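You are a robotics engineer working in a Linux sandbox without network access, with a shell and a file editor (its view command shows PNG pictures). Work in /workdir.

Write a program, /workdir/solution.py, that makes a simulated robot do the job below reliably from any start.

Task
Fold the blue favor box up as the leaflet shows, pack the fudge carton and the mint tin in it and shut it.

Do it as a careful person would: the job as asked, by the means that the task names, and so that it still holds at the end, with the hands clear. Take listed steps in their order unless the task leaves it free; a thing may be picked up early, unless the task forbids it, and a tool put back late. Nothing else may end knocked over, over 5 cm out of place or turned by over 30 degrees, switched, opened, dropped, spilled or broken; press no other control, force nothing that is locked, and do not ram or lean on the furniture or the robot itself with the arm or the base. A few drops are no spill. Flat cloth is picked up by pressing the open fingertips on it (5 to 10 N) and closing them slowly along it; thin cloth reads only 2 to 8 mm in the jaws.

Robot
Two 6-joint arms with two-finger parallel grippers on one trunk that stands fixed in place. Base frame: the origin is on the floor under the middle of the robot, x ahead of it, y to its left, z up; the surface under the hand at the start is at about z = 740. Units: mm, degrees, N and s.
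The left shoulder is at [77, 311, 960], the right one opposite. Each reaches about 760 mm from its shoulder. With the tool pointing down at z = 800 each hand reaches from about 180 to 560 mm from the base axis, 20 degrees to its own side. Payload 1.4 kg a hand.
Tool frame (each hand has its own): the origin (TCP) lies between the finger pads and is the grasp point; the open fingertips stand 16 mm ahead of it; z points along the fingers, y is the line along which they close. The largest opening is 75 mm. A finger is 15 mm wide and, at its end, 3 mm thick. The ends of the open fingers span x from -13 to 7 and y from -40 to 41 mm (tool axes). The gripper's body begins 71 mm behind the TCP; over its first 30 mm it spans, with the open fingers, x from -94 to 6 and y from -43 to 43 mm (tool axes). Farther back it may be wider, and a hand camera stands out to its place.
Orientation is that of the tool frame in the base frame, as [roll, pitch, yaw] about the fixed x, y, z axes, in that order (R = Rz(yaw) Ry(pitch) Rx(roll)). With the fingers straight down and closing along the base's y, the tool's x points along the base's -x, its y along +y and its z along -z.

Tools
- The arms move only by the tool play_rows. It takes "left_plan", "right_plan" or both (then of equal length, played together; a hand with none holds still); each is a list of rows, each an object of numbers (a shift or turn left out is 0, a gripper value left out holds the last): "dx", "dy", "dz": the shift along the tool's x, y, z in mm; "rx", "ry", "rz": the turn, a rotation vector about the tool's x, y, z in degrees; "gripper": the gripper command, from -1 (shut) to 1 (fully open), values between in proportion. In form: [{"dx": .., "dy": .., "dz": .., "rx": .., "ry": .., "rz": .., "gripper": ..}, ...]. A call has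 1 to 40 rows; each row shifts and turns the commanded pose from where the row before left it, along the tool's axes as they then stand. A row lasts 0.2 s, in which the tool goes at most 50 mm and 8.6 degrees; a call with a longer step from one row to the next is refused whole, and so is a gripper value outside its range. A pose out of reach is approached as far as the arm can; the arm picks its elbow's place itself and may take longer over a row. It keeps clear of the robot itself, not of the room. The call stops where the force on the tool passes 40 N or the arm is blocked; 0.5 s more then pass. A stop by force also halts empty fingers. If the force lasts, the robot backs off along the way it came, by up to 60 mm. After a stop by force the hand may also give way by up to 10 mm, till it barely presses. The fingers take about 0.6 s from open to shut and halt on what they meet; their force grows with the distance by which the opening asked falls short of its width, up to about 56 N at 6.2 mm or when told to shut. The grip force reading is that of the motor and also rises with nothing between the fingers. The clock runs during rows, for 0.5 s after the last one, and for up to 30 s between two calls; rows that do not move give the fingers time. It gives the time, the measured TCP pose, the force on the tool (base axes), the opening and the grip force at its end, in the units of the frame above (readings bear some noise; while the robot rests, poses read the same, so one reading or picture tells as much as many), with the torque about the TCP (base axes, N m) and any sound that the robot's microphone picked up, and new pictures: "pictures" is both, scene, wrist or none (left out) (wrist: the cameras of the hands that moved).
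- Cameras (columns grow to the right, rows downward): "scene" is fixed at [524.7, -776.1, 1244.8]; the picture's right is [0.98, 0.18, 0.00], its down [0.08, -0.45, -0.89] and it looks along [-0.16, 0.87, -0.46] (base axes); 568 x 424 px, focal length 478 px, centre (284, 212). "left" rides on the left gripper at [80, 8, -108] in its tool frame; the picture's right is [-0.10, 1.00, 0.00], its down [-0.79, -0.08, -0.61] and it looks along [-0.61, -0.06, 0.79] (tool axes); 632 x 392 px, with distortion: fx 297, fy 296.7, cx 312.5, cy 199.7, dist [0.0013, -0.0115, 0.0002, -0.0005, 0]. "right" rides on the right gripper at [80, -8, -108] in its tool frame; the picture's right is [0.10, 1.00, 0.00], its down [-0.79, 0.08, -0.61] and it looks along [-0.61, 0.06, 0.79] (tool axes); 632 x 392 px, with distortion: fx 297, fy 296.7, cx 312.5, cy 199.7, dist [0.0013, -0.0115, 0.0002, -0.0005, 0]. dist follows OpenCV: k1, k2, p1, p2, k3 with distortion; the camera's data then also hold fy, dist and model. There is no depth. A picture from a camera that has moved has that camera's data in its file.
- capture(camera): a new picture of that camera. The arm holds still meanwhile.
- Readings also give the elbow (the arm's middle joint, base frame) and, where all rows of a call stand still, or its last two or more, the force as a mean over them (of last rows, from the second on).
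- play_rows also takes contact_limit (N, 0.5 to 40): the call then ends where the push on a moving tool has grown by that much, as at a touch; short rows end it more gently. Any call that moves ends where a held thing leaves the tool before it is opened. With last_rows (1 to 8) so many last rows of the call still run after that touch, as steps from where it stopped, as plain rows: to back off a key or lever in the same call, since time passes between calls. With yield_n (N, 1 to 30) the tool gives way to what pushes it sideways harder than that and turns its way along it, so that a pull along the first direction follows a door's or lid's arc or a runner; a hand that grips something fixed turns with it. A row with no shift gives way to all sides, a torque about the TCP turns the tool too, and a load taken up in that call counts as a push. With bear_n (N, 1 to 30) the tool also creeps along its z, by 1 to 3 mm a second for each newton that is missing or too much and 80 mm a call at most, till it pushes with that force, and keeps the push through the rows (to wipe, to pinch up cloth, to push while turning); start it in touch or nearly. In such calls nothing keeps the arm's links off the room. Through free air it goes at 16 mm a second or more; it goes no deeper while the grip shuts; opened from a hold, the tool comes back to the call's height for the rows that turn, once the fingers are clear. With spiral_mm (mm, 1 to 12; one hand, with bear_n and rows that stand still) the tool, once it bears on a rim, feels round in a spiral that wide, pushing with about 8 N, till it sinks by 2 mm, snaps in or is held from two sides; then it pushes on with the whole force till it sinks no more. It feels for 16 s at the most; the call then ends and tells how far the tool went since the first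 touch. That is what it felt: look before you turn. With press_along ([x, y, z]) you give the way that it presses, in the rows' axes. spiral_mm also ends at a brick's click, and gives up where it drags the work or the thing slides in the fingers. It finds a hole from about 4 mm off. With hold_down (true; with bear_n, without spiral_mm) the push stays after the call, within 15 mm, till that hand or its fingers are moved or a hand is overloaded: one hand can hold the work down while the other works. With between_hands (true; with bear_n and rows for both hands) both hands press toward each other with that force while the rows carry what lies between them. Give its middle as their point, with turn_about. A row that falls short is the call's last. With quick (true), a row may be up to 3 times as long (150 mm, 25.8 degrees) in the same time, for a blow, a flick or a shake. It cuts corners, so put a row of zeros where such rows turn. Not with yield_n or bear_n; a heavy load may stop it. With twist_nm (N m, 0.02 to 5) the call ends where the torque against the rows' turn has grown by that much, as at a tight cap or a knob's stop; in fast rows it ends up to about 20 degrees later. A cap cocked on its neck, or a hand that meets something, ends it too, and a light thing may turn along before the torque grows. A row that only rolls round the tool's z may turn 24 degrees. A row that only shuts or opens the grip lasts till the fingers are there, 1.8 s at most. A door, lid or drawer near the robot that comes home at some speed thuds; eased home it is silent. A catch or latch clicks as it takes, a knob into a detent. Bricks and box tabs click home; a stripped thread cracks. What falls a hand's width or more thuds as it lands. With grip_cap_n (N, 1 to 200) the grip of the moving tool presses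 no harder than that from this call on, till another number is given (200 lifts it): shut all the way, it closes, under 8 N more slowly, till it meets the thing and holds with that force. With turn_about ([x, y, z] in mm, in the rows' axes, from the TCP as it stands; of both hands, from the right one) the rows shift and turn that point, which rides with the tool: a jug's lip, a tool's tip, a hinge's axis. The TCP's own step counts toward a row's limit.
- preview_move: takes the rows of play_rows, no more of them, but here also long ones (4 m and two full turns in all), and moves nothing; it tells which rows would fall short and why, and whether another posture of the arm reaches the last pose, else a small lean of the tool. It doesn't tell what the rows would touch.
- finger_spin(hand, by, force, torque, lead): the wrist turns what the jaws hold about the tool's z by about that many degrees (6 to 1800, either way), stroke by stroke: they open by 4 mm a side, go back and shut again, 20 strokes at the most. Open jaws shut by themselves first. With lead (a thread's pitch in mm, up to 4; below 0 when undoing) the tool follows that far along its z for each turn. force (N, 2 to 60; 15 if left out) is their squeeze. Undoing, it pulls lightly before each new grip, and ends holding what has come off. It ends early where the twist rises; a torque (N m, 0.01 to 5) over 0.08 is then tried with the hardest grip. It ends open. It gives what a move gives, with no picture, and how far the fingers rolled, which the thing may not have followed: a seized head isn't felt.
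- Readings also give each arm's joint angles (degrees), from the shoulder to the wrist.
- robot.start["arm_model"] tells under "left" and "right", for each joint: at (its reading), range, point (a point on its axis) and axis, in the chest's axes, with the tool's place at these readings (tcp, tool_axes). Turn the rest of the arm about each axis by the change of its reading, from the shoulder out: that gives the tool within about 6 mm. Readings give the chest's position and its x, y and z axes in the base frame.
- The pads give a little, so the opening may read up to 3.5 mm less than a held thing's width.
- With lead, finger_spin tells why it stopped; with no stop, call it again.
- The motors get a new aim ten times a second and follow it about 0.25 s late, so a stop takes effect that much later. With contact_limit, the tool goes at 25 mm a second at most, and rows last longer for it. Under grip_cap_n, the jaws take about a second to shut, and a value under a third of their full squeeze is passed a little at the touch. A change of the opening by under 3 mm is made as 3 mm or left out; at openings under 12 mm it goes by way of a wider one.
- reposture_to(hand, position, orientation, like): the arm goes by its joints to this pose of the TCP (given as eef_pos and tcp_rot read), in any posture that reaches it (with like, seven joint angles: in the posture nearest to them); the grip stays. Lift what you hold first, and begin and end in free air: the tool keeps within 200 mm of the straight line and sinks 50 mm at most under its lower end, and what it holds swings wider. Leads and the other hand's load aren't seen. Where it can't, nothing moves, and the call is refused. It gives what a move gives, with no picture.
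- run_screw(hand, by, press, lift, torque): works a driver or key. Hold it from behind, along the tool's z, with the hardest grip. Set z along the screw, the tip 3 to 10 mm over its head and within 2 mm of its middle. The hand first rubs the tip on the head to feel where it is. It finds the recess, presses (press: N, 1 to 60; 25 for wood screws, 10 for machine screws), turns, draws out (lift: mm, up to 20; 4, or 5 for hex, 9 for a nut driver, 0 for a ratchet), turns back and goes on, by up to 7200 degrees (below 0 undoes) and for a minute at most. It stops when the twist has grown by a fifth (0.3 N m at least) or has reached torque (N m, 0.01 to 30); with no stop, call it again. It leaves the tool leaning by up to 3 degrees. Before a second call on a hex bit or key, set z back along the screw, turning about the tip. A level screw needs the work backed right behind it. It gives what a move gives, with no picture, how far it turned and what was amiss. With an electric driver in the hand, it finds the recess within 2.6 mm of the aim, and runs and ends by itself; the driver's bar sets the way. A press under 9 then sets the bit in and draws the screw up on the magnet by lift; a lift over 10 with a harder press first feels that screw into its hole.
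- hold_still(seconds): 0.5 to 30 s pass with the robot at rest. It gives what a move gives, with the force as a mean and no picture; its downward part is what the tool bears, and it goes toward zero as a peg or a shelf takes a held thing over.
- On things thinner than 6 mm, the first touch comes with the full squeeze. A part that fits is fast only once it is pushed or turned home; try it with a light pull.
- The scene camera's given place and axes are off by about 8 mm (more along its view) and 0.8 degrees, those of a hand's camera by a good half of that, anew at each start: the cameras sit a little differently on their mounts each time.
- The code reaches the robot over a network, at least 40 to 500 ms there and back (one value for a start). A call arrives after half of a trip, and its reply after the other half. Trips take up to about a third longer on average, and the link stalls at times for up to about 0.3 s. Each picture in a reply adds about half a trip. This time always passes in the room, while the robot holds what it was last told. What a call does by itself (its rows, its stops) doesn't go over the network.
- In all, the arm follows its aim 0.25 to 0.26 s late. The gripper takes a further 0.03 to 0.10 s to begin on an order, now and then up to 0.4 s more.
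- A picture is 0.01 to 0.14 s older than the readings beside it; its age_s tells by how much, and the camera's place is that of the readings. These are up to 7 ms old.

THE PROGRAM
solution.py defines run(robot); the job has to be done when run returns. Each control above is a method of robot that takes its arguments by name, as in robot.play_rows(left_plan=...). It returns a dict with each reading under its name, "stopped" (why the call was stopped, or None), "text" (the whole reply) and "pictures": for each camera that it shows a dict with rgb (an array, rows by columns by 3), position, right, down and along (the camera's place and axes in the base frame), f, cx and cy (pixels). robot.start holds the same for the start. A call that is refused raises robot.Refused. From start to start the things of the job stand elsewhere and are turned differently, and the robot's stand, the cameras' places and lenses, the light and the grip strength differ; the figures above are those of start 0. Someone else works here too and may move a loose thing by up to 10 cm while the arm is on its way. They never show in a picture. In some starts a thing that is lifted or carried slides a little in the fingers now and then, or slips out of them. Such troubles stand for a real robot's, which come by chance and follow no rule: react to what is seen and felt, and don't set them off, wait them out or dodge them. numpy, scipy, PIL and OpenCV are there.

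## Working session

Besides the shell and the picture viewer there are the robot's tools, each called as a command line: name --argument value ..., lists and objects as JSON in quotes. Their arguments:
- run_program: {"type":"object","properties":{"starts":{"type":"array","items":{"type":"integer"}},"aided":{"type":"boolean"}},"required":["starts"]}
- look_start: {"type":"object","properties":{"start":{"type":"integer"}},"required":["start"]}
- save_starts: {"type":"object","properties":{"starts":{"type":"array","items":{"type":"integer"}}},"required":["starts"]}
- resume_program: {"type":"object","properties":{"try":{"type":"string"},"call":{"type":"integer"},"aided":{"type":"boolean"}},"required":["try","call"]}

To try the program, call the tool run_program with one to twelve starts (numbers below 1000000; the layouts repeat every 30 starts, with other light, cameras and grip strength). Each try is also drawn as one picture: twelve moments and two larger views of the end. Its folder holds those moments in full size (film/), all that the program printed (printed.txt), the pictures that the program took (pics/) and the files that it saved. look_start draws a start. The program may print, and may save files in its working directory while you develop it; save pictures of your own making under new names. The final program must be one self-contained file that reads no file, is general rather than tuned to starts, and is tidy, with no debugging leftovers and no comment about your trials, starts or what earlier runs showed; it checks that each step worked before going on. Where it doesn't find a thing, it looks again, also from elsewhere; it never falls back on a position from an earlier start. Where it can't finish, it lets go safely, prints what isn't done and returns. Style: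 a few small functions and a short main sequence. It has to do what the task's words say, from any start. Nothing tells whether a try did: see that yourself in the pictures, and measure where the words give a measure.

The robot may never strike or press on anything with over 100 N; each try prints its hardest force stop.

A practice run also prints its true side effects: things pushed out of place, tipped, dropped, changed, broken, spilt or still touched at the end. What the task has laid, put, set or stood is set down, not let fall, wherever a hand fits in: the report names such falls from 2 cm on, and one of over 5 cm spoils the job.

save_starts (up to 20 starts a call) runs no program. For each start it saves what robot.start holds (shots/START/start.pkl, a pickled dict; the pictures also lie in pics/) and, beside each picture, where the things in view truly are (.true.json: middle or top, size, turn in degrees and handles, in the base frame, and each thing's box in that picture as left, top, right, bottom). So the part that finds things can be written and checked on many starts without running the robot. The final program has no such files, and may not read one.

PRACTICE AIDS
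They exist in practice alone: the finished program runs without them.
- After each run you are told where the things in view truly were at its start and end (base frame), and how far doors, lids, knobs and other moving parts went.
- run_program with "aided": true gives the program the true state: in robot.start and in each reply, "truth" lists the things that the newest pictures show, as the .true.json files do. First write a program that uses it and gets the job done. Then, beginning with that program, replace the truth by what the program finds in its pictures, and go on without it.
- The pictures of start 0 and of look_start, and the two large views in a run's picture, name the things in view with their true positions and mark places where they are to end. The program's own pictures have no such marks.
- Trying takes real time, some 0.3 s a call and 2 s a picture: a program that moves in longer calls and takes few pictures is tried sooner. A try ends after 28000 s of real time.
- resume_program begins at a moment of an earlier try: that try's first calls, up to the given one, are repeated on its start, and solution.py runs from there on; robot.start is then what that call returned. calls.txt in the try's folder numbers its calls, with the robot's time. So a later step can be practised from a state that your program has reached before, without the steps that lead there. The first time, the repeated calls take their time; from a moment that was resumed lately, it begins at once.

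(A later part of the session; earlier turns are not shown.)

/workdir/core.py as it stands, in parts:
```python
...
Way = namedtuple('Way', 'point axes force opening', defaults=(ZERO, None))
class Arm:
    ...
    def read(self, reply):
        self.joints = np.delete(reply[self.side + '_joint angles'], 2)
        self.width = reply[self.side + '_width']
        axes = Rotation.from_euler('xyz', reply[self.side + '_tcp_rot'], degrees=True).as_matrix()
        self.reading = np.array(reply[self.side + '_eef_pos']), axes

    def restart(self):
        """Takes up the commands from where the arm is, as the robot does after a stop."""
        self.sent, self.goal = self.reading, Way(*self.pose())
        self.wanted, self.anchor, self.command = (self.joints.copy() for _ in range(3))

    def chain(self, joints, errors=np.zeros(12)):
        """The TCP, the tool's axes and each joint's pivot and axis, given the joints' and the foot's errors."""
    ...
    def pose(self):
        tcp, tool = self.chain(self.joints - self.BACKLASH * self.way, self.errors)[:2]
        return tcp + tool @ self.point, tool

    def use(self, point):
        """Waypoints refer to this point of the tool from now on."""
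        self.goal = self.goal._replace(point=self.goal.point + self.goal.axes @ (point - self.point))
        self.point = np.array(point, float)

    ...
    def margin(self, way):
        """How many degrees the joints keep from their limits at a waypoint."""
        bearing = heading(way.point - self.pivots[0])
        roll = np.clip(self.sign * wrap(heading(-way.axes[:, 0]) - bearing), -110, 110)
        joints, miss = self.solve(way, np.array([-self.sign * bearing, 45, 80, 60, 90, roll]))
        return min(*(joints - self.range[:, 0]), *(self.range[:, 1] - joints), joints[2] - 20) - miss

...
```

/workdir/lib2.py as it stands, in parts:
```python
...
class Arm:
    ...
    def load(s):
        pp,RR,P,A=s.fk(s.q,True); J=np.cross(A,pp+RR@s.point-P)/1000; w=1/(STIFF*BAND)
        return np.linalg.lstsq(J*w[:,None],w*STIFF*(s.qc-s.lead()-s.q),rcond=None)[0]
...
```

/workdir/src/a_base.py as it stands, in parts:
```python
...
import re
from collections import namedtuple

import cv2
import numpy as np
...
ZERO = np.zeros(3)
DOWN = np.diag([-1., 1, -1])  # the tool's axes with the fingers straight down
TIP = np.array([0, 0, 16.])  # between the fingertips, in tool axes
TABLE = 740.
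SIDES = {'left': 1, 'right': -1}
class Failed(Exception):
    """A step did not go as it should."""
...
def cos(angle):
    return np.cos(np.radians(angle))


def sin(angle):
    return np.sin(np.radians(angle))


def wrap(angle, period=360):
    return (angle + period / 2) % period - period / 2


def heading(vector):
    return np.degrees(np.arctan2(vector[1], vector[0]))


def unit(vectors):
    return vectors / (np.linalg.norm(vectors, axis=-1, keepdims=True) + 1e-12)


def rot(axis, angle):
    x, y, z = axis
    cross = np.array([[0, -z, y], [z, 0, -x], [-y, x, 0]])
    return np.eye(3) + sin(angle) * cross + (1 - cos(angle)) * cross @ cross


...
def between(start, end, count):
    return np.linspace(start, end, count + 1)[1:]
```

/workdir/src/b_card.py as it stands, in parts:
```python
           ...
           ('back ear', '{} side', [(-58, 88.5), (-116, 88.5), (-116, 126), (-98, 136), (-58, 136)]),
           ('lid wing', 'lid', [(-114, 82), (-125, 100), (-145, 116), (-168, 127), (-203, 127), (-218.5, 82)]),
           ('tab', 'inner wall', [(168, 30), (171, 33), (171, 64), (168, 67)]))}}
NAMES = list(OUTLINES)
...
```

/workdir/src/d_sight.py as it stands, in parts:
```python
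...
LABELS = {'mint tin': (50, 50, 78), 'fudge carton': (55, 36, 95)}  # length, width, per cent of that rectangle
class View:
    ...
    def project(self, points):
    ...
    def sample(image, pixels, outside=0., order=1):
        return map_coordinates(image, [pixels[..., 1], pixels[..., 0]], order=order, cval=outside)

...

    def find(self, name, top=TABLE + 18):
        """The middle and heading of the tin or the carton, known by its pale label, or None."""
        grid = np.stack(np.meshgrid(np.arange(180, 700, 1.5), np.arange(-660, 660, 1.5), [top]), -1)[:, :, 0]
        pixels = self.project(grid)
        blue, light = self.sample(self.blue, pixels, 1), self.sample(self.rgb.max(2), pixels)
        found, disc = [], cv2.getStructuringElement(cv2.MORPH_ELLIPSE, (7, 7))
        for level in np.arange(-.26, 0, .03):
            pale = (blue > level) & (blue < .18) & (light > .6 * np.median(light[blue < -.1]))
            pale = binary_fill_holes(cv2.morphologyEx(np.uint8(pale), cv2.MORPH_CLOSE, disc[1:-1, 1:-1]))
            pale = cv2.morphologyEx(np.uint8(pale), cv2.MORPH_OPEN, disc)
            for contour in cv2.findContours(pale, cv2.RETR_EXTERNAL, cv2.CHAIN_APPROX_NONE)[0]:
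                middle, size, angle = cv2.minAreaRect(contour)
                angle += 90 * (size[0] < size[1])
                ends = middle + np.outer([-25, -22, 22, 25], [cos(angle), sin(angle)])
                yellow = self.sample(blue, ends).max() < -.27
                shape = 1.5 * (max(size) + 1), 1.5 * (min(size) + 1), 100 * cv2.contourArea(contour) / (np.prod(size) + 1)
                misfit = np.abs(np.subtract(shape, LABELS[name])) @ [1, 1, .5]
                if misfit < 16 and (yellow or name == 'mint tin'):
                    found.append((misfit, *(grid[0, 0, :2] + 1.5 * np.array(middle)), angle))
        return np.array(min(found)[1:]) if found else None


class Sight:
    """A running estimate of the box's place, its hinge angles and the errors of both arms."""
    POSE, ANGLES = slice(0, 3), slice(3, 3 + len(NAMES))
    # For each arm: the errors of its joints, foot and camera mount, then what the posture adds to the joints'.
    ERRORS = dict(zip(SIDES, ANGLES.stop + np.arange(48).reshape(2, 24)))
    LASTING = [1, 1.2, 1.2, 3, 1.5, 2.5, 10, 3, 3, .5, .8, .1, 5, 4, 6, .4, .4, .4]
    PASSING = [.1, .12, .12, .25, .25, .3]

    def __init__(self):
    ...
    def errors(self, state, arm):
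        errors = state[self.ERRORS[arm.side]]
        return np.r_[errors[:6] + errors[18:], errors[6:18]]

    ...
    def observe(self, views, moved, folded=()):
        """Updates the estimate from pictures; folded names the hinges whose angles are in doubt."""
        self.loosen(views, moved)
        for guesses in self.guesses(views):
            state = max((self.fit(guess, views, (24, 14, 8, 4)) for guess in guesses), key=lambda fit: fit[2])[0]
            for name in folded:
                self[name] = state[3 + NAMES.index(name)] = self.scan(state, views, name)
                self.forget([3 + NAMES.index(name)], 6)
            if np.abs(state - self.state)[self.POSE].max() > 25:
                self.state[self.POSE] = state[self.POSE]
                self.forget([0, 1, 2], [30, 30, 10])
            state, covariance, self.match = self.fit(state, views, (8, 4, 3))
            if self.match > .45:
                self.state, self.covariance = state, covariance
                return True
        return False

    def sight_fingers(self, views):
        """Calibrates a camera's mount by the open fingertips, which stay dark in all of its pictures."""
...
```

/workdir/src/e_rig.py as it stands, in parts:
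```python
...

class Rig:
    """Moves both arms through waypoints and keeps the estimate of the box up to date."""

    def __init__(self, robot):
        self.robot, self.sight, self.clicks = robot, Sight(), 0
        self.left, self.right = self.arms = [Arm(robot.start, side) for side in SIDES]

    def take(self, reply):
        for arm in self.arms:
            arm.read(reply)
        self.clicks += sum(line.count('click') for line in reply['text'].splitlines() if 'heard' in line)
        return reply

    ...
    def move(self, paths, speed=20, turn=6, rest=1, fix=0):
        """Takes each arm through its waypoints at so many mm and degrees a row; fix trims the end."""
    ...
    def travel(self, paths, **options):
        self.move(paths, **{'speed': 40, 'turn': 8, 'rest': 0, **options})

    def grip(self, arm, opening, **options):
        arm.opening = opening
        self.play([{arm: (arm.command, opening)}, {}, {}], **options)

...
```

```bash
cd /workdir && python3 - <<'E'
s=open('src/b_card.py').read()
s=s.replace("[(-114, 82), (-125, 100), (-145, 116), (-168, 127), (-203, 127), (-218.5, 82)]","[(-115, 82), (-126, 100), (-145, 116), (-168, 126.5), (-203, 126.5), (-219, 82)]")
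s=s.replace("[(168, 30), (171, 33), (171, 64), (168, 67)]","[(160, 32), (171, 32), (171, 65), (160, 65)]")
open('src/b_card.py','w').write(s)
s=open('src/d_sight.py').read()
i=s.index("    def find("); j=s.index("class Sight:")
s=s[:i]+'''    def find(self, name):
        """How well the pale label of the tin or the carton shows (less is better), and its x, y and heading."""
        grid = np.stack(np.meshgrid(np.arange(180, 700, 1.5), np.arange(-660, 660, 1.5), [TABLE + 19]), -1)[:, :, 0]
        pixels = self.project(grid)
        blue, light = self.sample(self.blue, pixels, .05), self.sample(self.rgb.max(2), pixels)
        found, disc = [(np.inf, 0, 0, 0)], cv2.getStructuringElement(cv2.MORPH_ELLIPSE, (7, 7))
        for level in np.arange(-.26, 0, .03):
            pale = (blue > level) & (blue < .18) & (light > .6 * np.median(light[np.abs(blue - .05) > .15]))
            pale = binary_fill_holes(cv2.morphologyEx(np.uint8(pale), cv2.MORPH_CLOSE, disc[1:-1, 1:-1]))
            pale = cv2.morphologyEx(np.uint8(pale), cv2.MORPH_OPEN, disc)
            for contour in cv2.findContours(pale, cv2.RETR_EXTERNAL, cv2.CHAIN_APPROX_NONE)[0]:
                middle, size, angle = cv2.minAreaRect(contour)
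                shape = 1.5 * max(size) + 1.5, 1.5 * min(size) + 1.5, 100 * cv2.contourArea(contour) / (np.prod(size) + 1)
                misfit, angle = np.abs(np.subtract(shape, LABELS[name])) @ [1, 1, .5], angle + 90 * (size[0] < size[1])
                spokes = np.c_[cos(angle + np.arange(0, 360, 10)), sin(angle + np.arange(0, 360, 10))]
                label = np.median(self.sample(blue, middle + 9 * spokes))
                around = self.sample(blue, middle + 24 * spokes) - label
                yellow = around[[-1, 0, 1, 17, 18, 19]] < -.26
                if misfit < 15 and np.mean(np.abs(around) > .08) > .75 and abs(label) < .18:
                    if yellow.all() if name == 'fudge carton' else np.mean(around < -.3) < .15:
                        found.append((misfit, *(grid[0, 0, :2] + 1.5 * np.array(middle)), angle))
        return min(found)


'''+s[j:]
s=s.replace("self.match > .45","self.match > .55")
open('src/d_sight.py','w').write(s)

s=open('src/e_rig.py').read()
s+='''
    def learn(self, views, moved, folded=()):
        seen = self.sight.observe(views, moved, folded)
        for arm in self.arms:
            arm.errors = self.sight.errors(self.sight.state, arm)[:12]
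        return seen

    def hover(self, paths):
        """Goes near the card and corrects, by a close look, where the hands stand to it."""
        self.travel(paths, rest=1)
        before = self.sight.state[:3].copy()
        if not self.learn(self.views(list(paths)), 2) or np.abs(self.sight.state[:3] - before).max() > 12:
            raise Failed('the box is not where it was')

    def withdraw(self, arms, height=110):
        """Stops pushing, draws the fingers back along their length and lifts them."""
        paths = {}
        for arm in arms:
            point, axes = arm.goal[:2]
            back = point - axes[:, 2] * np.clip(TABLE + height - point[2], 0, 50)
            paths[arm] = [Way(point, axes), Way(back, axes), Way(np.r_[back[:2], max(back[2], TABLE + height)], axes)]
        self.move(paths, speed=15, rest=0)

    def overlook(self, x=350, y=150, z=180, swing=0):
        """Takes both hands above the table, as mirror images, and gives their pictures."""
        for arm in self.arms:
            arm.use(TIP)
        self.travel({arm: [Way(np.array([x, arm.sign * y, TABLE + z]),
                               rot(Z, arm.sign * swing) @ rot(X, -10 * arm.sign) @ rot(Y, 20) @ DOWN)]
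                     for arm in self.arms}, rest=1)
        return self.views(self.arms)

    def survey(self, folded=()):
        """Finds the box's place and the named hinges' angles from above."""
        for place in LOOKOUTS:
            if self.learn(self.overlook(*place), 15, folded):
                return
        raise Failed('the box is not to be seen')

    def recover(self):
        """Lets go, backs away and gives both arms a known commanded pose again."""
        for arm in self.arms:
            arm.restart()
            self.grip(arm, max(arm.width + 10, 20) if arm.gripping else arm.opening, grip_cap_n=200)
        for arm in self.arms:
            with suppress(Failed):
                self.withdraw([arm])
        for arm in self.arms:
            point, axes = arm.reading
            angles = Rotation.from_matrix(axes).as_euler('xyz', degrees=True)
            with suppress(self.robot.Refused):
                self.take(self.robot.reposture_to(hand=arm.side, position=point.tolist(), orientation=angles.tolist(),
                                                  like=np.insert(arm.joints, 2, 0).tolist()))
            arm.restart()
            arm.sent = point, axes
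'''
s=s.replace('''class Rig:
''','''LOOKOUTS = (350, 150, 180, 0), (340, 350, 180, 0), (330, 190, 160, -40), (400, 200, 170, 30)


class Rig:
''')
s=s.replace("max(arm.width + 10, 20) if arm.gripping else arm.opening","min(arm.width + 12, 75)")
open('src/e_rig.py','w').write(s)
s=open('src/a_base.py').read().replace("from collections import namedtuple\n","from collections import namedtuple\nfrom contextlib import suppress\n"); open('src/a_base.py','w').write(s)
E
cat > src/f_prep.py <<'E'


class Frame:
    """Axes on the box: x along a hinge, away from the robot, y inward, z up.

    The hand on the outer side is the worker, the other the holder; the left hand works in a mirror image."""

    def __init__(self, rig, origin, inward):
        self.sight, self.origin, self.inward = rig.sight, np.r_[origin, 0], np.r_[inward, 0]
        mirror = 1 if (rot(Z, self.sight.state[2]) @ self.inward)[1] > 0 else -1
        self.mirror, (self.holder, self.worker) = np.array([1, mirror, 1]), rig.arms[::mirror]

    def place(self):
        x, y, turn = self.sight.state[:3]
        inward = rot(Z, turn) @ self.inward
        return [x, y, TABLE] + rot(Z, turn) @ self.origin, np.c_[np.cross(inward, Z) * self.mirror[1], inward, Z]

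    def __call__(self, point, turn=np.eye(3), force=ZERO, opening=None):
        origin, axes = self.place()
        return Way(origin + axes @ point, axes @ turn @ DOWN * self.mirror, axes @ force, opening)

    def where(self, arm):
        origin, axes = self.place()
        return (arm.pose()[0] - origin) @ axes


def lifted(way, height, opening=None):
    return Way(way.point + height * Z, way.axes, ZERO, opening)


# ---------------------------------------------------------------- finding and moving things

def calibrate(rig):
    """Finds the flat blank, and by it and the fingertips the errors of the arms and their cameras."""
    for arm in rig.arms:
        rig.grip(arm, 75)
    pairs = [rig.overlook(*place) for place in LOOKOUTS]
    for views in zip(*pairs):
        rig.sight.sight_fingers(views)
    views = sorted(sum(pairs, []), key=lambda view: -np.sum(view.blue[:200] > .3))
    seen = [view.arm for view in views if rig.learn([view], 0)]
    if any(arm not in seen for arm in rig.arms):
        raise Failed('the blank is not to be seen')


def locate(rig, name):
    """The x, y and heading of the carton or the tin, and the pictures in which it was found."""
    for place in LOOKOUTS:
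        views = rig.overlook(*place)
        misfit, *found = min(view.find(name) for view in views)
        if np.isfinite(misfit):
            return np.array(found)
    raise Failed(f'the {name} is not to be seen')


def grasp_at(arm, name, place):
    """The most upright grasp of a thing that the arm reaches."""
    outward = unit(np.r_[place[:2] - arm.pivots[0][:2], 0])
    along = place[2] if name == 'fudge carton' else heading(outward)
    along = heading(outward) + wrap(along - heading(outward), 180)
    for lean in range(0, 41, 4):
        axes = rot(np.cross(outward, Z), lean) @ rot(Z, along) @ DOWN
        way = Way(np.r_[place[:2], TABLE + 9] + axes[:, 2] * (5 - 18 * abs(axes[2, 1])), axes)
        if min(arm.margin(way), arm.margin(lifted(way, 70))) > 5:
            return way
    raise Failed(f'the {name} is out of reach')


def pick(rig, name, place):
    """Takes a thing by its sides, after a close look; gives the arm that holds it."""
    arm = rig.left if place[1] > 0 else rig.right
    for _ in range(4):
        rig.travel({arm: [lifted(grasp_at(arm, name, place), 70, 75)]}, rest=1)
        misfit, *seen = rig.views([arm])[0].find(name)
        if np.isinf(misfit):
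            break
        shift, place = np.hypot(*(seen - place)[:2]), np.array(seen)
        if shift < 15:
            way = grasp_at(arm, name, place)
            rig.move({arm: [lifted(way, 25), way]}, speed=12, fix=1)
            rig.grip(arm, 0, grip_cap_n=22)
            check_held(arm, name)
            return arm
    raise Failed(f'the {name} is not where it was')


def check_held(arm, name):
    if abs(arm.width - LABELS[name][1]) > 6:
        raise Failed(f'the {name} is not in the {arm.side} hand')


def set_down(rig, arm, name, path):
    """Carries the held thing along a path, sets it down at its end and lets go."""
    for way in path[:-1]:
        rig.move({arm: [way]}, rest=0)
        check_held(arm, name)
    rig.move({arm: [lifted(path[-1], 8)]}, speed=10, fix=1)
    rig.move({arm: [path[-1]._replace(force=-3 * Z)]}, speed=5)
    rig.grip(arm, arm.width + 12, grip_cap_n=200)
    rig.withdraw([arm])


def is_aside(place):
    return abs(place[1]) > 385 and np.hypot(place[0] - 60, abs(place[1]) - 300) < 465


def set_aside(rig, name):
    """Moves a thing to a bare spot of the table beyond the room that the folding needs."""
    place = locate(rig, name)
    if is_aside(place):
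        return True
    view = rig.overlook(*LOOKOUTS[1])[int(place[1] < 0)]
    patch = np.stack(np.meshgrid(np.arange(-60, 61, 10), np.arange(-45, 46, 10), [0]), -1)
    spots = [np.array([x, y * view.arm.sign, TABLE + 4]) for y in (415, 440) for x in (380, 330, 430, 290)]
    spot = max(spots, key=lambda spot: round(np.mean(view.sample(view.cover, view.project(spot + patch)) < 0), 1))
    arm = pick(rig, name, place)
    set_down(rig, arm, name, [lifted(arm.goal, 18), Way(spot + 18 * Z, DOWN), Way(spot, DOWN)])


def off_station(rig, station):
    """How far the box has to be shifted and turned to stand at a station."""
    shift, turn = np.r_[station[:2] - rig.sight.state[:2], 0], wrap(station[2] - rig.sight.state[2])
    return shift, turn


def drag(rig, station):
    """Slides the flat blank toward a station under the fingertips: with one hand, or with both to turn it."""
    (x, y, now), turn = rig.sight.state[:3], off_station(rig, station)[1]
    middle = np.array([x, y, TABLE + 3]) - 50 * rot(Z, now) @ X
    shift = np.r_[station[:2], TABLE + 3] - 50 * rot(Z, station[2]) @ X - middle
    if np.linalg.norm(shift) > 45:
        turn, spots = 0, {rig.left if middle[1] > 0 else rig.right: ZERO}
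    else:
        turn = np.clip(turn, -50, 50)
        spots = {arm: 30 * rot(Z, now) @ X + arm.sign * 100 * rot(Z, -turn / 2) @ Y for arm in rig.arms}
    paths = {}
    for arm, spot in spots.items():
        points = np.array([middle + shift * k + rot(Z, turn * k) @ spot for k in np.linspace(0, 1, 7)])
        pulls = DRAG[1] * unit(np.gradient(points, axis=0)) - DRAG[0] * Z
        axes = rot(X, -DRAG[2] * arm.sign) @ rot(Y, -12) @ DOWN
        paths[arm] = [Way(points[0], axes), Way(points[0], axes, -DRAG[0] * Z)] + [
            Way(point, axes, pull) for point, pull in zip(points[1:], pulls[1:])] + [Way(points[-1], axes, -DRAG[0] * Z)]
    rig.hover({arm: [lifted(path[0], 40, DRAG[3])] for arm, path in paths.items()})
    rig.move(paths, speed=10)
    rig.withdraw(paths, 60)
    rig.sight.state[:3] = *(middle + shift + 50 * rot(Z, now + turn) @ X)[:2], now + turn


DRAG = 6, 3, 25, 0


def carry(rig, station):
    """Slides the box toward a station by one of its raised sides, as far as one grip allows."""
    (x, y, now), (shift, turn), choices = rig.sight.state[:3], off_station(rig, station), []
    for arm in rig.arms:
        for v, flip in ((-89, 0), (-89, 180), (89, 0), (89, 180)):
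            path, margins = [], [np.inf]
            for k in np.linspace(0, 1, 9):
                way = Way([x, y, TABLE + 30] + shift * k + rot(Z, now + turn * k) @ Y * v, rot(Z, now + turn * k + flip) @ DOWN)
                margins.append(arm.margin(lifted(way, 50)))
                if margins[-1] < 6:
                    break
                path.append(way)
            choices.append((len(path), min(margins[:len(path) + 1]), arm, path))
    count, _, arm, path = max(choices, key=lambda choice: choice[:2])
    if count < 2:
        raise Failed('the box is out of reach')
    rig.travel({other: [Way(np.array([300, other.sign * 330, TABLE + 150]), DOWN)] for other in rig.arms if other is not arm})
    rig.hover({arm: [lifted(path[0], 50, 50)]})
    rig.move({arm: path[:1]}, speed=10, fix=1)
    rig.grip(arm, 0)
    rig.move({arm: path}, speed=10, turn=4, fix=1)
    rig.grip(arm, 50)
    rig.withdraw([arm], 80)
    rig.sight.state[:3] += np.r_[shift[:2], turn] * (count - 1) / 8


def bring(rig, station):
    """Gets the box to the station that suits the next step."""
    for _ in range(12):
        shift, turn = off_station(rig, station)
        if np.linalg.norm(shift) < 18 and abs(turn) < 6:
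            return
        flat = min(rig.sight[f'{side} side'] for side in SIDES) < 65
        (drag if flat else carry)(rig, station)
        rig.survey()
    raise Failed('the box does not come to its place')
E
cat > src/g_fold.py <<'E'


# ---------------------------------------------------------------- folding

def polar(angle, radius):
    """A point of a panel that stands at an angle on the frame's hinge."""
    return radius * np.array([0, -cos(angle), sin(angle)])


def normal(angle):
    return np.array([0, sin(angle), cos(angle)])


def lean(angle):
    return rot(Z, 7) @ rot(X, angle) @ rot(Y, 3)


def hold(rig, frame, x, y):
    """The holder pins the card to the table with its shut fingers, leaning away from the worker."""
    holder, away = frame.holder, rot(X, -35)
    rig.hover({holder: [frame([x, y, 100], away, opening=0), frame([x, y, 65], away)]})
    rig.move({holder: [frame([x, y, 20], away)]}, rest=0)
    rig.move({holder: [frame([x, y, 4], away), frame([x, y, 4], away, -14 * Z)]}, speed=8)


def meet(rig, frame, width, push, down):
    """Slides a fingertip along the table up to a panel's edge; gives the table's height as felt."""
    worker, upright = frame.worker, lean(9)
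    rig.move({worker: [frame([0, -width - 15, 20], upright), frame([0, -width - 15, 0], upright, -2 * Z)]}, speed=10)
    table = frame.where(worker)[2]
    forces = [0, 2, -2], [0, .7 * push, -down], [0, push, -down]
    rig.move({worker: [frame([0, 2 - width, 0], upright, force) for force in forces]}, speed=5)
    return table


def nip(rig, frame, width, top, curl, lift):
    """Lifts a flat panel off the table by the friction of a finger pad on its edge."""
    worker = frame.worker
    worker.use(frame.mirror * [-2, -37.5, 16])
    rig.hover({worker: [frame([0, -width - 15, 100], lean(9), opening=75), frame([0, -width - 15, 30], lean(9))]})
    meet(rig, frame, width, 8, 7)
    rig.move({worker: [frame(polar(a, width - 2 - curl * a * a), lean(9 - .35 * a), polar(a, -8) + lift * normal(a))
                       for a in between(0, top, 4)]}, speed=10, rest=8)
    worker.use(frame.mirror * [-2, -22, 16])
    away = Way(worker.goal.point + frame.place()[1] @ polar(top, 4), worker.goal.axes)
    rig.move({worker: [away, frame([0, -width - 30, 25], lean(9), opening=44)]}, speed=10, rest=0)


def sweep(rig, frame, width, top, moment):
    """Gets a fingertip under a lifted panel, bends it over to the angle top and holds it there."""
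    worker, table = frame.worker, meet(rig, frame, width, 6, 6) + 3

    def at(angle, more=0):
        depth = np.interp(angle, [25, 70, 110, 150], [11, 18, 18, 11])
        point = polar(angle, width) - depth * Z if angle < 90 else polar(angle, width - depth) + table * Z
        force = normal(angle) * moment / (width - depth * (angle >= 90)) - polar(angle, np.interp(angle, [30, 75], [6, 0]))
        return frame(point, lean(np.interp(angle, [60, 150], [4, 28])), force - more * Z)
    for end in np.linspace(25, top - 8, 5):
        rig.move({worker: [at(angle) for angle in (end - 20, end - 10, end) if angle > 10]}, speed=8, rest=0)
    more = 0
    for _ in range(6):
        rig.move({worker: [at(top, more)]}, rest=3)
        _, y, z = frame.where(worker)
        short = top - heading([-y, z - table]) % 360
        if short < 1.5:
            break
        more += min(4, .3 * short)
    rig.wait(8)
    back = [frame(polar(angle, width - 10), lean(20)) for angle in np.linspace(top, 55, 5)]
    rig.move({worker: back + [frame([0, -width, 90], lean(20))]}, speed=10)


def crease(rig, name, hinge, inward, width, pin, top, moment):
    """Folds up a panel that lies on the table."""
    frame = Frame(rig, hinge, inward)
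    hold(rig, frame, *pin)
    if rig.sight[name] < 10:
        nip(rig, frame, width, 34, 0, moment / width)
    else:
        frame.worker.use(frame.mirror * [-2, -22, 16])
        rig.hover({frame.worker: [frame([0, -width - 30, z], lean(9), opening=44) for z in (100, 30)]})
    sweep(rig, frame, width, top, moment)
    rig.withdraw([frame.holder])
    rig.sight[name] = .6 * top


def fold_side(rig, side):
    crease(rig, f'{side} side', (0, -86.5 * SIDES[side]), (0, SIDES[side]), 51.3, (0, 110), 148, 130)


def fold_wing(rig, side):
    crease(rig, f'{side} lid wing', (-185.5, -82 * SIDES[side]), (0, SIDES[side]), 44.5, (0, 92), 155, 90)


def fold_flap(rig):
    crease(rig, 'lid flap', (-225.6, 0), (1, 0), 44.4, (-20, 70), 88, 120)


def fold_ear(rig, side, end):
    """Grips an ear of a raised side and turns it in."""
    frame, name, start = Frame(rig, (0, 0), (-1, 0)), f'{side} {end} ear', rig.sight[f'{side} {end} ear']
    worker, far, back = frame.worker, SIDES[side] * frame.mirror[1] * -1, 1 if end == 'back' else -1

    def along(angle):
        return np.array([-far * sin(angle), back * cos(angle), 0])

    def at(angle, up=0, opening=None):
        point = [87.5 * far, 58 * back, 35 + up] + (43 + 3 * far) * along(angle)
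        return frame(point, rot(Z, wrap(heading(along(75)), 180) + far * back * (max(angle, 25) - 75)), ZERO, opening)
    hold(rig, frame, 0, 200 if end == 'back' else 90)
    rig.hover({worker: [at(start, 70, 64), at(start, 35)]})
    rig.move({worker: [at(start)]}, speed=10, fix=1)
    rig.move({worker: [at(max(start, 25), 0, 0)]}, speed=4, rest=3)
    rig.move({worker: [at(angle) for angle in between(max(start, 25), 150, 10)]}, speed=8)
    rig.wait(8)
    rig.move({worker: [at(angle) for angle in between(150, 90, 4)]}, speed=8)
    rig.grip(worker, 30)
    rig.withdraw(rig.arms)
    rig.sight[name] = 88


def lift_front(rig):
    """Lifts the front wall, with the wall top and the inner wall, far enough to stay off the table."""
    frame, width = Frame(rig, (61.5, 0), (-1, 0)), 106.5
    hold(rig, frame, 0, 82)
    nip(rig, frame, width, 24, 1 / 260, 1.5)
    meet(rig, frame, width, 6, 6)
    for a in range(12, 97, 12):
        force = 1.5 * normal(a) - polar(a, np.interp(a, [12, 40], [5, 0]))
        rig.move({frame.worker: [frame(polar(a, width - 1.5) - min(5 + a / 12, 10) * Z, lean(6), force)]}, speed=10, rest=0)
    rig.move({frame.worker: [frame(polar(60, width), lean(10)), frame([0, -125, 100], lean(20))]}, speed=12, rest=0)
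    rig.withdraw([frame.holder])
    rig.sight['front wall'] = 42


def roll_front(rig):
    """Stands the front wall up, rolls the inner wall over the ears and presses its tabs home."""
    frame, top = Frame(rig, (61.5, 0), (-1, 0)), 52.75 * Z
    worker, rig.clicks = frame.worker, 0

    def finger(point, tilt, opening, force=ZERO):
        return frame(point - rot(X, tilt) @ Y * opening / 2, rot(X, tilt), force, opening)
    hold(rig, frame, 0, 82)
    rig.hover({worker: [finger(np.array([0, -118, 110]), 25, 56), finger(polar(32, 106.5) - [0, 15, 13], 25, 56)]})
    rig.move({worker: [finger(polar(a, 106.5) - 13 * Z, 25, 56, normal(a) * a / 60) for a in range(35, 86, 10)]}, speed=8)
    rig.move({worker: [finger(top + polar(a, 41) - 1.5 * normal(a), 45 - a / 4.5, 56, 4 * normal(a))
                       for a in range(100, 181, 10)]}, speed=6)
    for a in (15, 30, 45):
        point = top + 6.85 * Y + polar(180 + a, 36) - 1.5 * normal(180 + a)
        opening = point[1] + 1.5 + max(0, 10 - a / 3)
        rig.move({worker: [finger(point, max(0, 5 - a / 6), opening, [0, .8, -5 * cos(a)])]}, speed=4, rest=2)
    rig.move({worker: [finger(np.array([0, 22, 24]), 0, 23, [0, .8, -1])]}, speed=2, rest=2)
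    rig.move({worker: [finger(np.array([0, 3.5, 25]), 0, 0, [0, .8, 1])]}, speed=3, rest=4)
    rig.grip(worker, 0, grip_cap_n=10)
    for force in (10, 16, 22, 26):
        if rig.clicks < 2 or force == 22:
            rig.move({worker: [frame([0, 3.5, 20], force=-force * Z)]}, speed=3, rest=3)
    rig.move({worker: [frame([0, 3.5, 18])]})
    rig.grip(worker, 40, grip_cap_n=200)
    rig.withdraw(rig.arms, 120)
    rig.sight['front wall'], rig.sight['wall top'], rig.sight['inner wall'] = 90, 84, 96
E
cat > src/h_shut.py <<'E'


def on_lid(back, lid, reach, out):
    """A point so far along the lid and so far outside it, for these angles of the back wall and the lid."""
    return 1.5 * Z + polar(back, 51) + polar(back + lid, reach) - out * normal(back + lid)


def on_flap(back, lid, flap, reach, out=0):
    return on_lid(back, lid, 113.1, 0) + polar(back + lid + flap, reach) - out * normal(back + lid + flap)


def raise_back(rig):
    """Draws the back wall up by the lid's flap, so that wall and lid stay off the table."""
    frame = Frame(rig, (-61.5, 0), (1, 0))
    worker, keys = frame.worker, [(0, 0, 72), (30, 5, 62), (55, 6, 52), (75, 6, 40), (40, 2, 60)]

    def at(angles, reach=17, opening=None):
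        turn = rot(X, 90 - sum(angles)) @ rot(Y, -28)
        return frame(on_flap(*angles, reach), turn, normal(angles[0]) * min(1, angles[0] / 60), opening)
    hold(rig, frame, 0, 55)
    rig.hover({worker: [at(keys[0], 110, 60), at(keys[0], 70)]})
    rig.move({worker: [at(keys[0])]}, speed=10, fix=1)
    rig.grip(worker, 0)
    for start, end in zip(keys, keys[1:]):
        if end == keys[-1]:
            rig.wait(6)
        rig.move({worker: [at(angles) for angles in between(start, end, 5)]}, speed=12)
    rig.move({worker: [at(keys[-1], 17, 0), at(keys[-1], 20, 75), at(keys[-1], 55)]}, speed=2)
    rig.travel({worker: [frame([0, -130, 200], rot(X, 20) @ rot(Y, -30))]})
    rig.withdraw([frame.holder])
    rig.sight['back wall'] = 33


# ---------------------------------------------------------------- packing and shutting

def pack(rig, name):
    """Sets a thing into its half of the box; true once it is seen there."""
    place, frame = locate(rig, name), Frame(rig, (0, 0), (1, 0))
    origin, axes = frame.place()
    if (np.abs((place[:2] - origin[:2]) @ axes[:2, :2]) < [75, 45]).all():
        return True
    arm = pick(rig, name, place)
    spot = frame([36 if name == 'fudge carton' else -34, -3, 7], rot(Z, -90 * arm.sign))
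    beside = Way(spot.point + [0, 150 * arm.sign, 18], spot.axes)
    path = [lifted(beside, 50), lifted(spot, 68), spot]
    set_down(rig, arm, name, [lifted(arm.goal, 18 if arm is rig.left else 68)] + path)


def push_lid(frame, back, lid, reach=80, out=3):
    """The worker's shut fingertips push on the outside of the lid."""
    angle = back + lid
    force = normal(angle) * (out < 5) * np.interp(angle, [50, 105], [1, 160 / reach])
    return frame(on_lid(back, lid, reach, out) - 20 * X, rot(X, np.interp(angle, [36, 110], [70, 45])) @ rot(Y, -15), force)


def lower_lid(rig, frame):
    """Pushes the back wall upright and the lid over, while the holder keeps the box down by its front rim."""
    worker, holder, level = frame.worker, frame.holder, rot(X, -68)
    start = rig.sight['back wall'], rig.sight['lid']
    rig.hover({holder: [frame([0, 170, 110], level, opening=0), frame([0, 104, 75], level)]})
    under = push_lid(frame, *start, out=22)
    rig.hover({worker: [frame([0, -230, 200], rot(X, 40) @ rot(Y, -15), opening=0),
                        Way(under.point - 100 * frame.place()[1][:, 1], under.axes)]})
    rig.move({holder: [frame([0, 104, 62], level)], worker: [push_lid(frame, *start, out=22)]}, speed=12, fix=1)
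    rig.move({holder: [frame([0, 104, 56], level, force) for force in ([0, 0, -6], [0, -5, -14])]}, speed=5)
    keys = start, (70, start[1] + 4), (88, start[1] + 10), (90, max(35, start[1] + 10)), (90, 55)
    for start, end in zip(keys, keys[1:]):
        rig.move({worker: [push_lid(frame, *angles) for angles in between(start, end, 3)]}, speed=8)
    rig.move({worker: [push_lid(frame, 90, 55)]}, fix=1)
    rig.move({holder: [frame([0, 104, 56], level, -5 * Z), frame([0, 106, 64], level), frame([0, 165, 70], level)]}, speed=8)
    rig.move({holder: [frame([0, 165, 115], level)], worker: [push_lid(frame, 90, 62)]}, speed=6)
    rig.move({worker: [push_lid(frame, 90, 60, 52)]}, speed=5, fix=2)


def tuck_flap(rig, frame):
    """One finger keeps the lid down, the other bends the flap in behind the front wall; the back is backed up."""
    backer, tucker = frame.worker, frame.holder

    def fingers(front, tilt, opening, force):
        return frame(front - rot(X, -tilt) @ Y * opening / 2, rot(X, -tilt) @ rot(Y, -5), force, opening)

    def flap(lid, angle, push=0, up=0):
        front = on_flap(90, lid, angle, 27, 1.5)
        below = (front - on_lid(90, lid, 0, 1.5)) @ normal(90 + lid)
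        return fingers(front + up * Z, np.degrees(np.arcsin(below / 48)) + lid - 90, 46, push * normal(90 + lid + angle) - Z)

    def press(lid, tilt, opening, push):
        return fingers(on_lid(90, lid, 70, 1.5) + rot(X, -tilt) @ Y * (opening + 2), tilt, opening, -push * Z)

    def behind(y, push=0, z=44):
        return frame([0, y, z], rot(X, 38) @ rot(Y, -12), [0, push, -.3 * push])
    rig.move({tucker: [frame([0, 165, 150], rot(X, -30)), flap(61, 60, 0, 22)]}, speed=15, fix=1)
    rig.move({tucker: [flap(61, 66, 1)]}, speed=4)
    rig.move({backer: [push_lid(frame, 90, 61, 40, 18), behind(-22, 0, 85), behind(-22)]}, speed=12, rest=0)
    rig.move({backer: [behind(-3)]}, speed=5, fix=1)
    for lid, angle, push in ((61, 80, 2.3), (61, 95, 3.8), (62, 107, 4.5), (68, 107, 4.5), (73, 105, 4.3)):
        rig.move({tucker: [flap(lid, angle, push)], backer: [behind(-3, push + 1)]}, speed=4)
    rig.move({tucker: [press(74, 17, 58, 1), press(75, 14, 75, 2)], backer: [behind(-3, 3), behind(-3, 2)]}, speed=3)
    for lid, push in ((82, 3), (88, 2.5)):
        rig.move({tucker: [press(lid, 14, 75, push)]}, speed=5)
    rig.wait(8)
    rig.move({backer: [behind(-30), behind(-60, 0, 120)]}, speed=15)
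    rig.withdraw([tucker])


def shut(rig):
    frame = Frame(rig, (-61.5, 0), (1, 0))
    lower_lid(rig, frame)
    tuck_flap(rig, frame)
    rig.sight['back wall'], rig.sight['lid'], rig.sight['lid flap'] = 89, 90, 88
E
cat > src/i_main.py <<'E'


# ---------------------------------------------------------------- the job

# Stations: the x, y and heading of the box that give both hands room for a step.
LENGTHWISE, CROSSWISE, FOR_THE_LID = np.array([[470, 0, 0], [345, 80, 90], [340, 25, 100.]])


def attempt(rig, what, step, tries=4):
    """Repeats a step until it finds its aim met; after trouble the hands back off and look again."""
    for _ in range(tries):
        try:
            if step():
                return
        except (Failed, rig.robot.Refused) as trouble:
            print(f'Trouble while trying to {what}: {trouble}')
            rig.recover()
    raise Failed(f'could not {what}')


def fold(rig, station, least, action, *arguments):
    """Works on the card until the pictures show its hinges at these least angles."""
    def step():
        rig.survey(least)
        if all(rig.sight[name] >= angle for name, angle in least.items()):
            return True
        bring(rig, station)
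        action(rig, *arguments)
    attempt(rig, 'fold the ' + ' and the '.join(least), step, 5)


def run(robot):
    rig = Rig(robot)
    try:
        attempt(rig, 'find the blank', lambda: calibrate(rig) or True)
        for name in LABELS:
            attempt(rig, f'set the {name} aside', lambda: set_aside(rig, name), 6)
        for side in SIDES:
            fold(rig, LENGTHWISE, {f'{side} side': 82}, fold_side, side)
        for side in SIDES:
            fold(rig, CROSSWISE, {f'{side} front ear': 80}, fold_ear, side, 'front')
        fold(rig, CROSSWISE, {'front wall': 32}, lift_front)
        fold(rig, CROSSWISE, {'front wall': 84, 'wall top': 70, 'inner wall': 80}, roll_front)
        for side in SIDES:
            fold(rig, CROSSWISE, {f'{side} back ear': 78}, fold_ear, side, 'back')
        for side in SIDES:
            fold(rig, LENGTHWISE, {f'{side} lid wing': 87}, fold_wing, side)
        fold(rig, FOR_THE_LID, {'lid flap': 42}, fold_flap)
        fold(rig, FOR_THE_LID, {'back wall': 24}, raise_back)
        for name in LABELS:
            attempt(rig, f'pack the {name}', lambda: pack(rig, name), 6)
        fold(rig, FOR_THE_LID, {'back wall': 80, 'lid': 82}, shut)
        print('The box is folded, packed and shut.')
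    except Failed as trouble:
        print(f'The job is not finished: {trouble}.')
E
cat > dry2.py <<'E'
import pickle,sys,types,glob
for f in sorted(glob.glob('src/*.py')): exec(open(f).read())
np.set_printoptions(precision=0,suppress=True,linewidth=200)
ST=pickle.load(open('shots/0/start.pkl','rb'))
KS=np.array([[-95.5,34.3,-82.5,6.7],[-28.8,43.3,-73.5,9.6],[-22.1,-10.5,-25.7,8.4],[91,6.8,-128.5,12.2],[-37.5,-1.2,-154.2,27]]); KT=np.r_[KS,KS[:3]*[1,-1,1,1],[[0,0,10,8]]]
def balls(a,q):
    p,R,P,A=a.chain(q); C=p+(KT[:,:3]*[1,a.sign,1])@R.T
    return np.r_[C,[P[3],P[4]+A[4]*30.9,P[4]-A[4]*27.7,(P[3]+P[4])/2]],np.r_[KT[:,3],49.2,33.3,34.7,30.1]
class Dry(Rig):
    def __init__(s,pose,angles={}):
        Rig.__init__(s,types.SimpleNamespace(start=ST)); s.sight.state[:3]=pose; s.q={a:a.joints for a in s.arms}; s.n=0
        for k,v in angles.items(): s.sight[k]=v
        s.reset(); s.overlook(); s.reset()
    def reset(s): s.m=(99,); s.gap=(999,); s.n=0
    def play(s,ticks,**k):
        fr=sys._getframe(1)
        while fr.f_code.co_name in('move','travel','hover','grip','withdraw'): fr=fr.f_back
        tag=f'{fr.f_code.co_name}:{fr.f_lineno}'; s.n+=len(ticks)*.2+.8
        for t in ticks:
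            for a,(q,w) in t.items():
                s.q[a]=q; m=np.minimum(q-a.range[:,0],a.range[:,1]-q); m[2]=q[2]-15
                s.m=min(s.m,(round(m.min()),a.side,int(m.argmin())+1,tag))
                if w is not None: a.width=w
            (A,ra),(B,rb)=(balls(a,s.q[a]) for a in s.arms)
            s.gap=min(s.gap,(round((np.linalg.norm(A[:,None]-B[None],axis=2)-ra[:,None]-rb).min()),tag))
        for a in s.arms: a.joints=a.wanted.copy()
    def wait(s,t): s.n+=t
    def views(s,arms): s.n+=1; return [types.SimpleNamespace(find=lambda n:(0,*s.item))]*2
    def learn(s,*a): return True
check_held=lambda *a:None
def locate(g,n): g.overlook(); return np.array(g.item,float)
def trial(pose,fn,*args,angles={},item=None):
    g=Dry(pose,angles); g.item=item
    try: fn(g,*args); g.overlook()
    except Failed as e:
        import traceback; return str(e)+' '+str([f'{t.name}:{t.lineno}' for t in traceback.extract_tb(e.__traceback__)[1:-2]])
    return g.m,g.gap,round(g.n)
if __name__=='__main__':
  print('look',trial(LENGTHWISE,lambda g:[g.overlook(*p) for p in LOOKOUTS]))
  for s in SIDES:
    print(s,'side',trial(LENGTHWISE,fold_side,s)); print('wing',trial(LENGTHWISE,fold_wing,s))
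    for e in('front','back'): print(e,'ear',trial(CROSSWISE,fold_ear,s,e,angles={f'{s} {e} ear':-20}))
  for f in(lift_front,roll_front): print(f.__name__,trial(CROSSWISE,f))
  for f in(fold_flap,raise_back): print(f.__name__,trial(FOR_THE_LID,f))
  print('shut',trial(FOR_THE_LID,shut,angles={'back wall':33}))
  print('pack',trial(FOR_THE_LID,pack,'fudge carton',item=(380,415,0)),trial(FOR_THE_LID,pack,'mint tin',item=(380,-415,0)))
  up={'left side':88,'right side':88}
  for a,b in((LENGTHWISE,CROSSWISE),(CROSSWISE,LENGTHWISE),(LENGTHWISE,FOR_THE_LID)): print('carry',trial(a,bring,b,angles=up))
  for p in((403,-22,16),(516,-263,-52),(537,53,-47),(315,-37,-177),(423,166,-178),(499,109,108)): print(p,trial(p,bring,LENGTHWISE))
E
python3 dry2.py
```

```text
Traceback (most recent call last):
  File "/workdir/dry2.py", line 39, in <module>
    print('look',trial(LENGTHWISE,lambda g:[g.overlook(*p) for p in LOOKOUTS]))
                 ~~~~~^^^^^^^^^^^^^^^^^^^^^^^^^^^^^^^^^^^^^^^^^^^^^^^^^^^^^^^^
  File "/workdir/dry2.py", line 33, in trial
    g=Dry(pose,angles); g.item=item
  File "/workdir/dry2.py", line 13, in __init__
    s.reset(); s.overlook(); s.reset()
               ~~~~~~~~~~^^
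  File "<string>", line 99, in overlook
  File "<string>", line 57, in travel
  File "<string>", line 51, in move
  File "<string>", line 98, in advance
Failed: the left hand cannot reach [349. 187. 922.]
```

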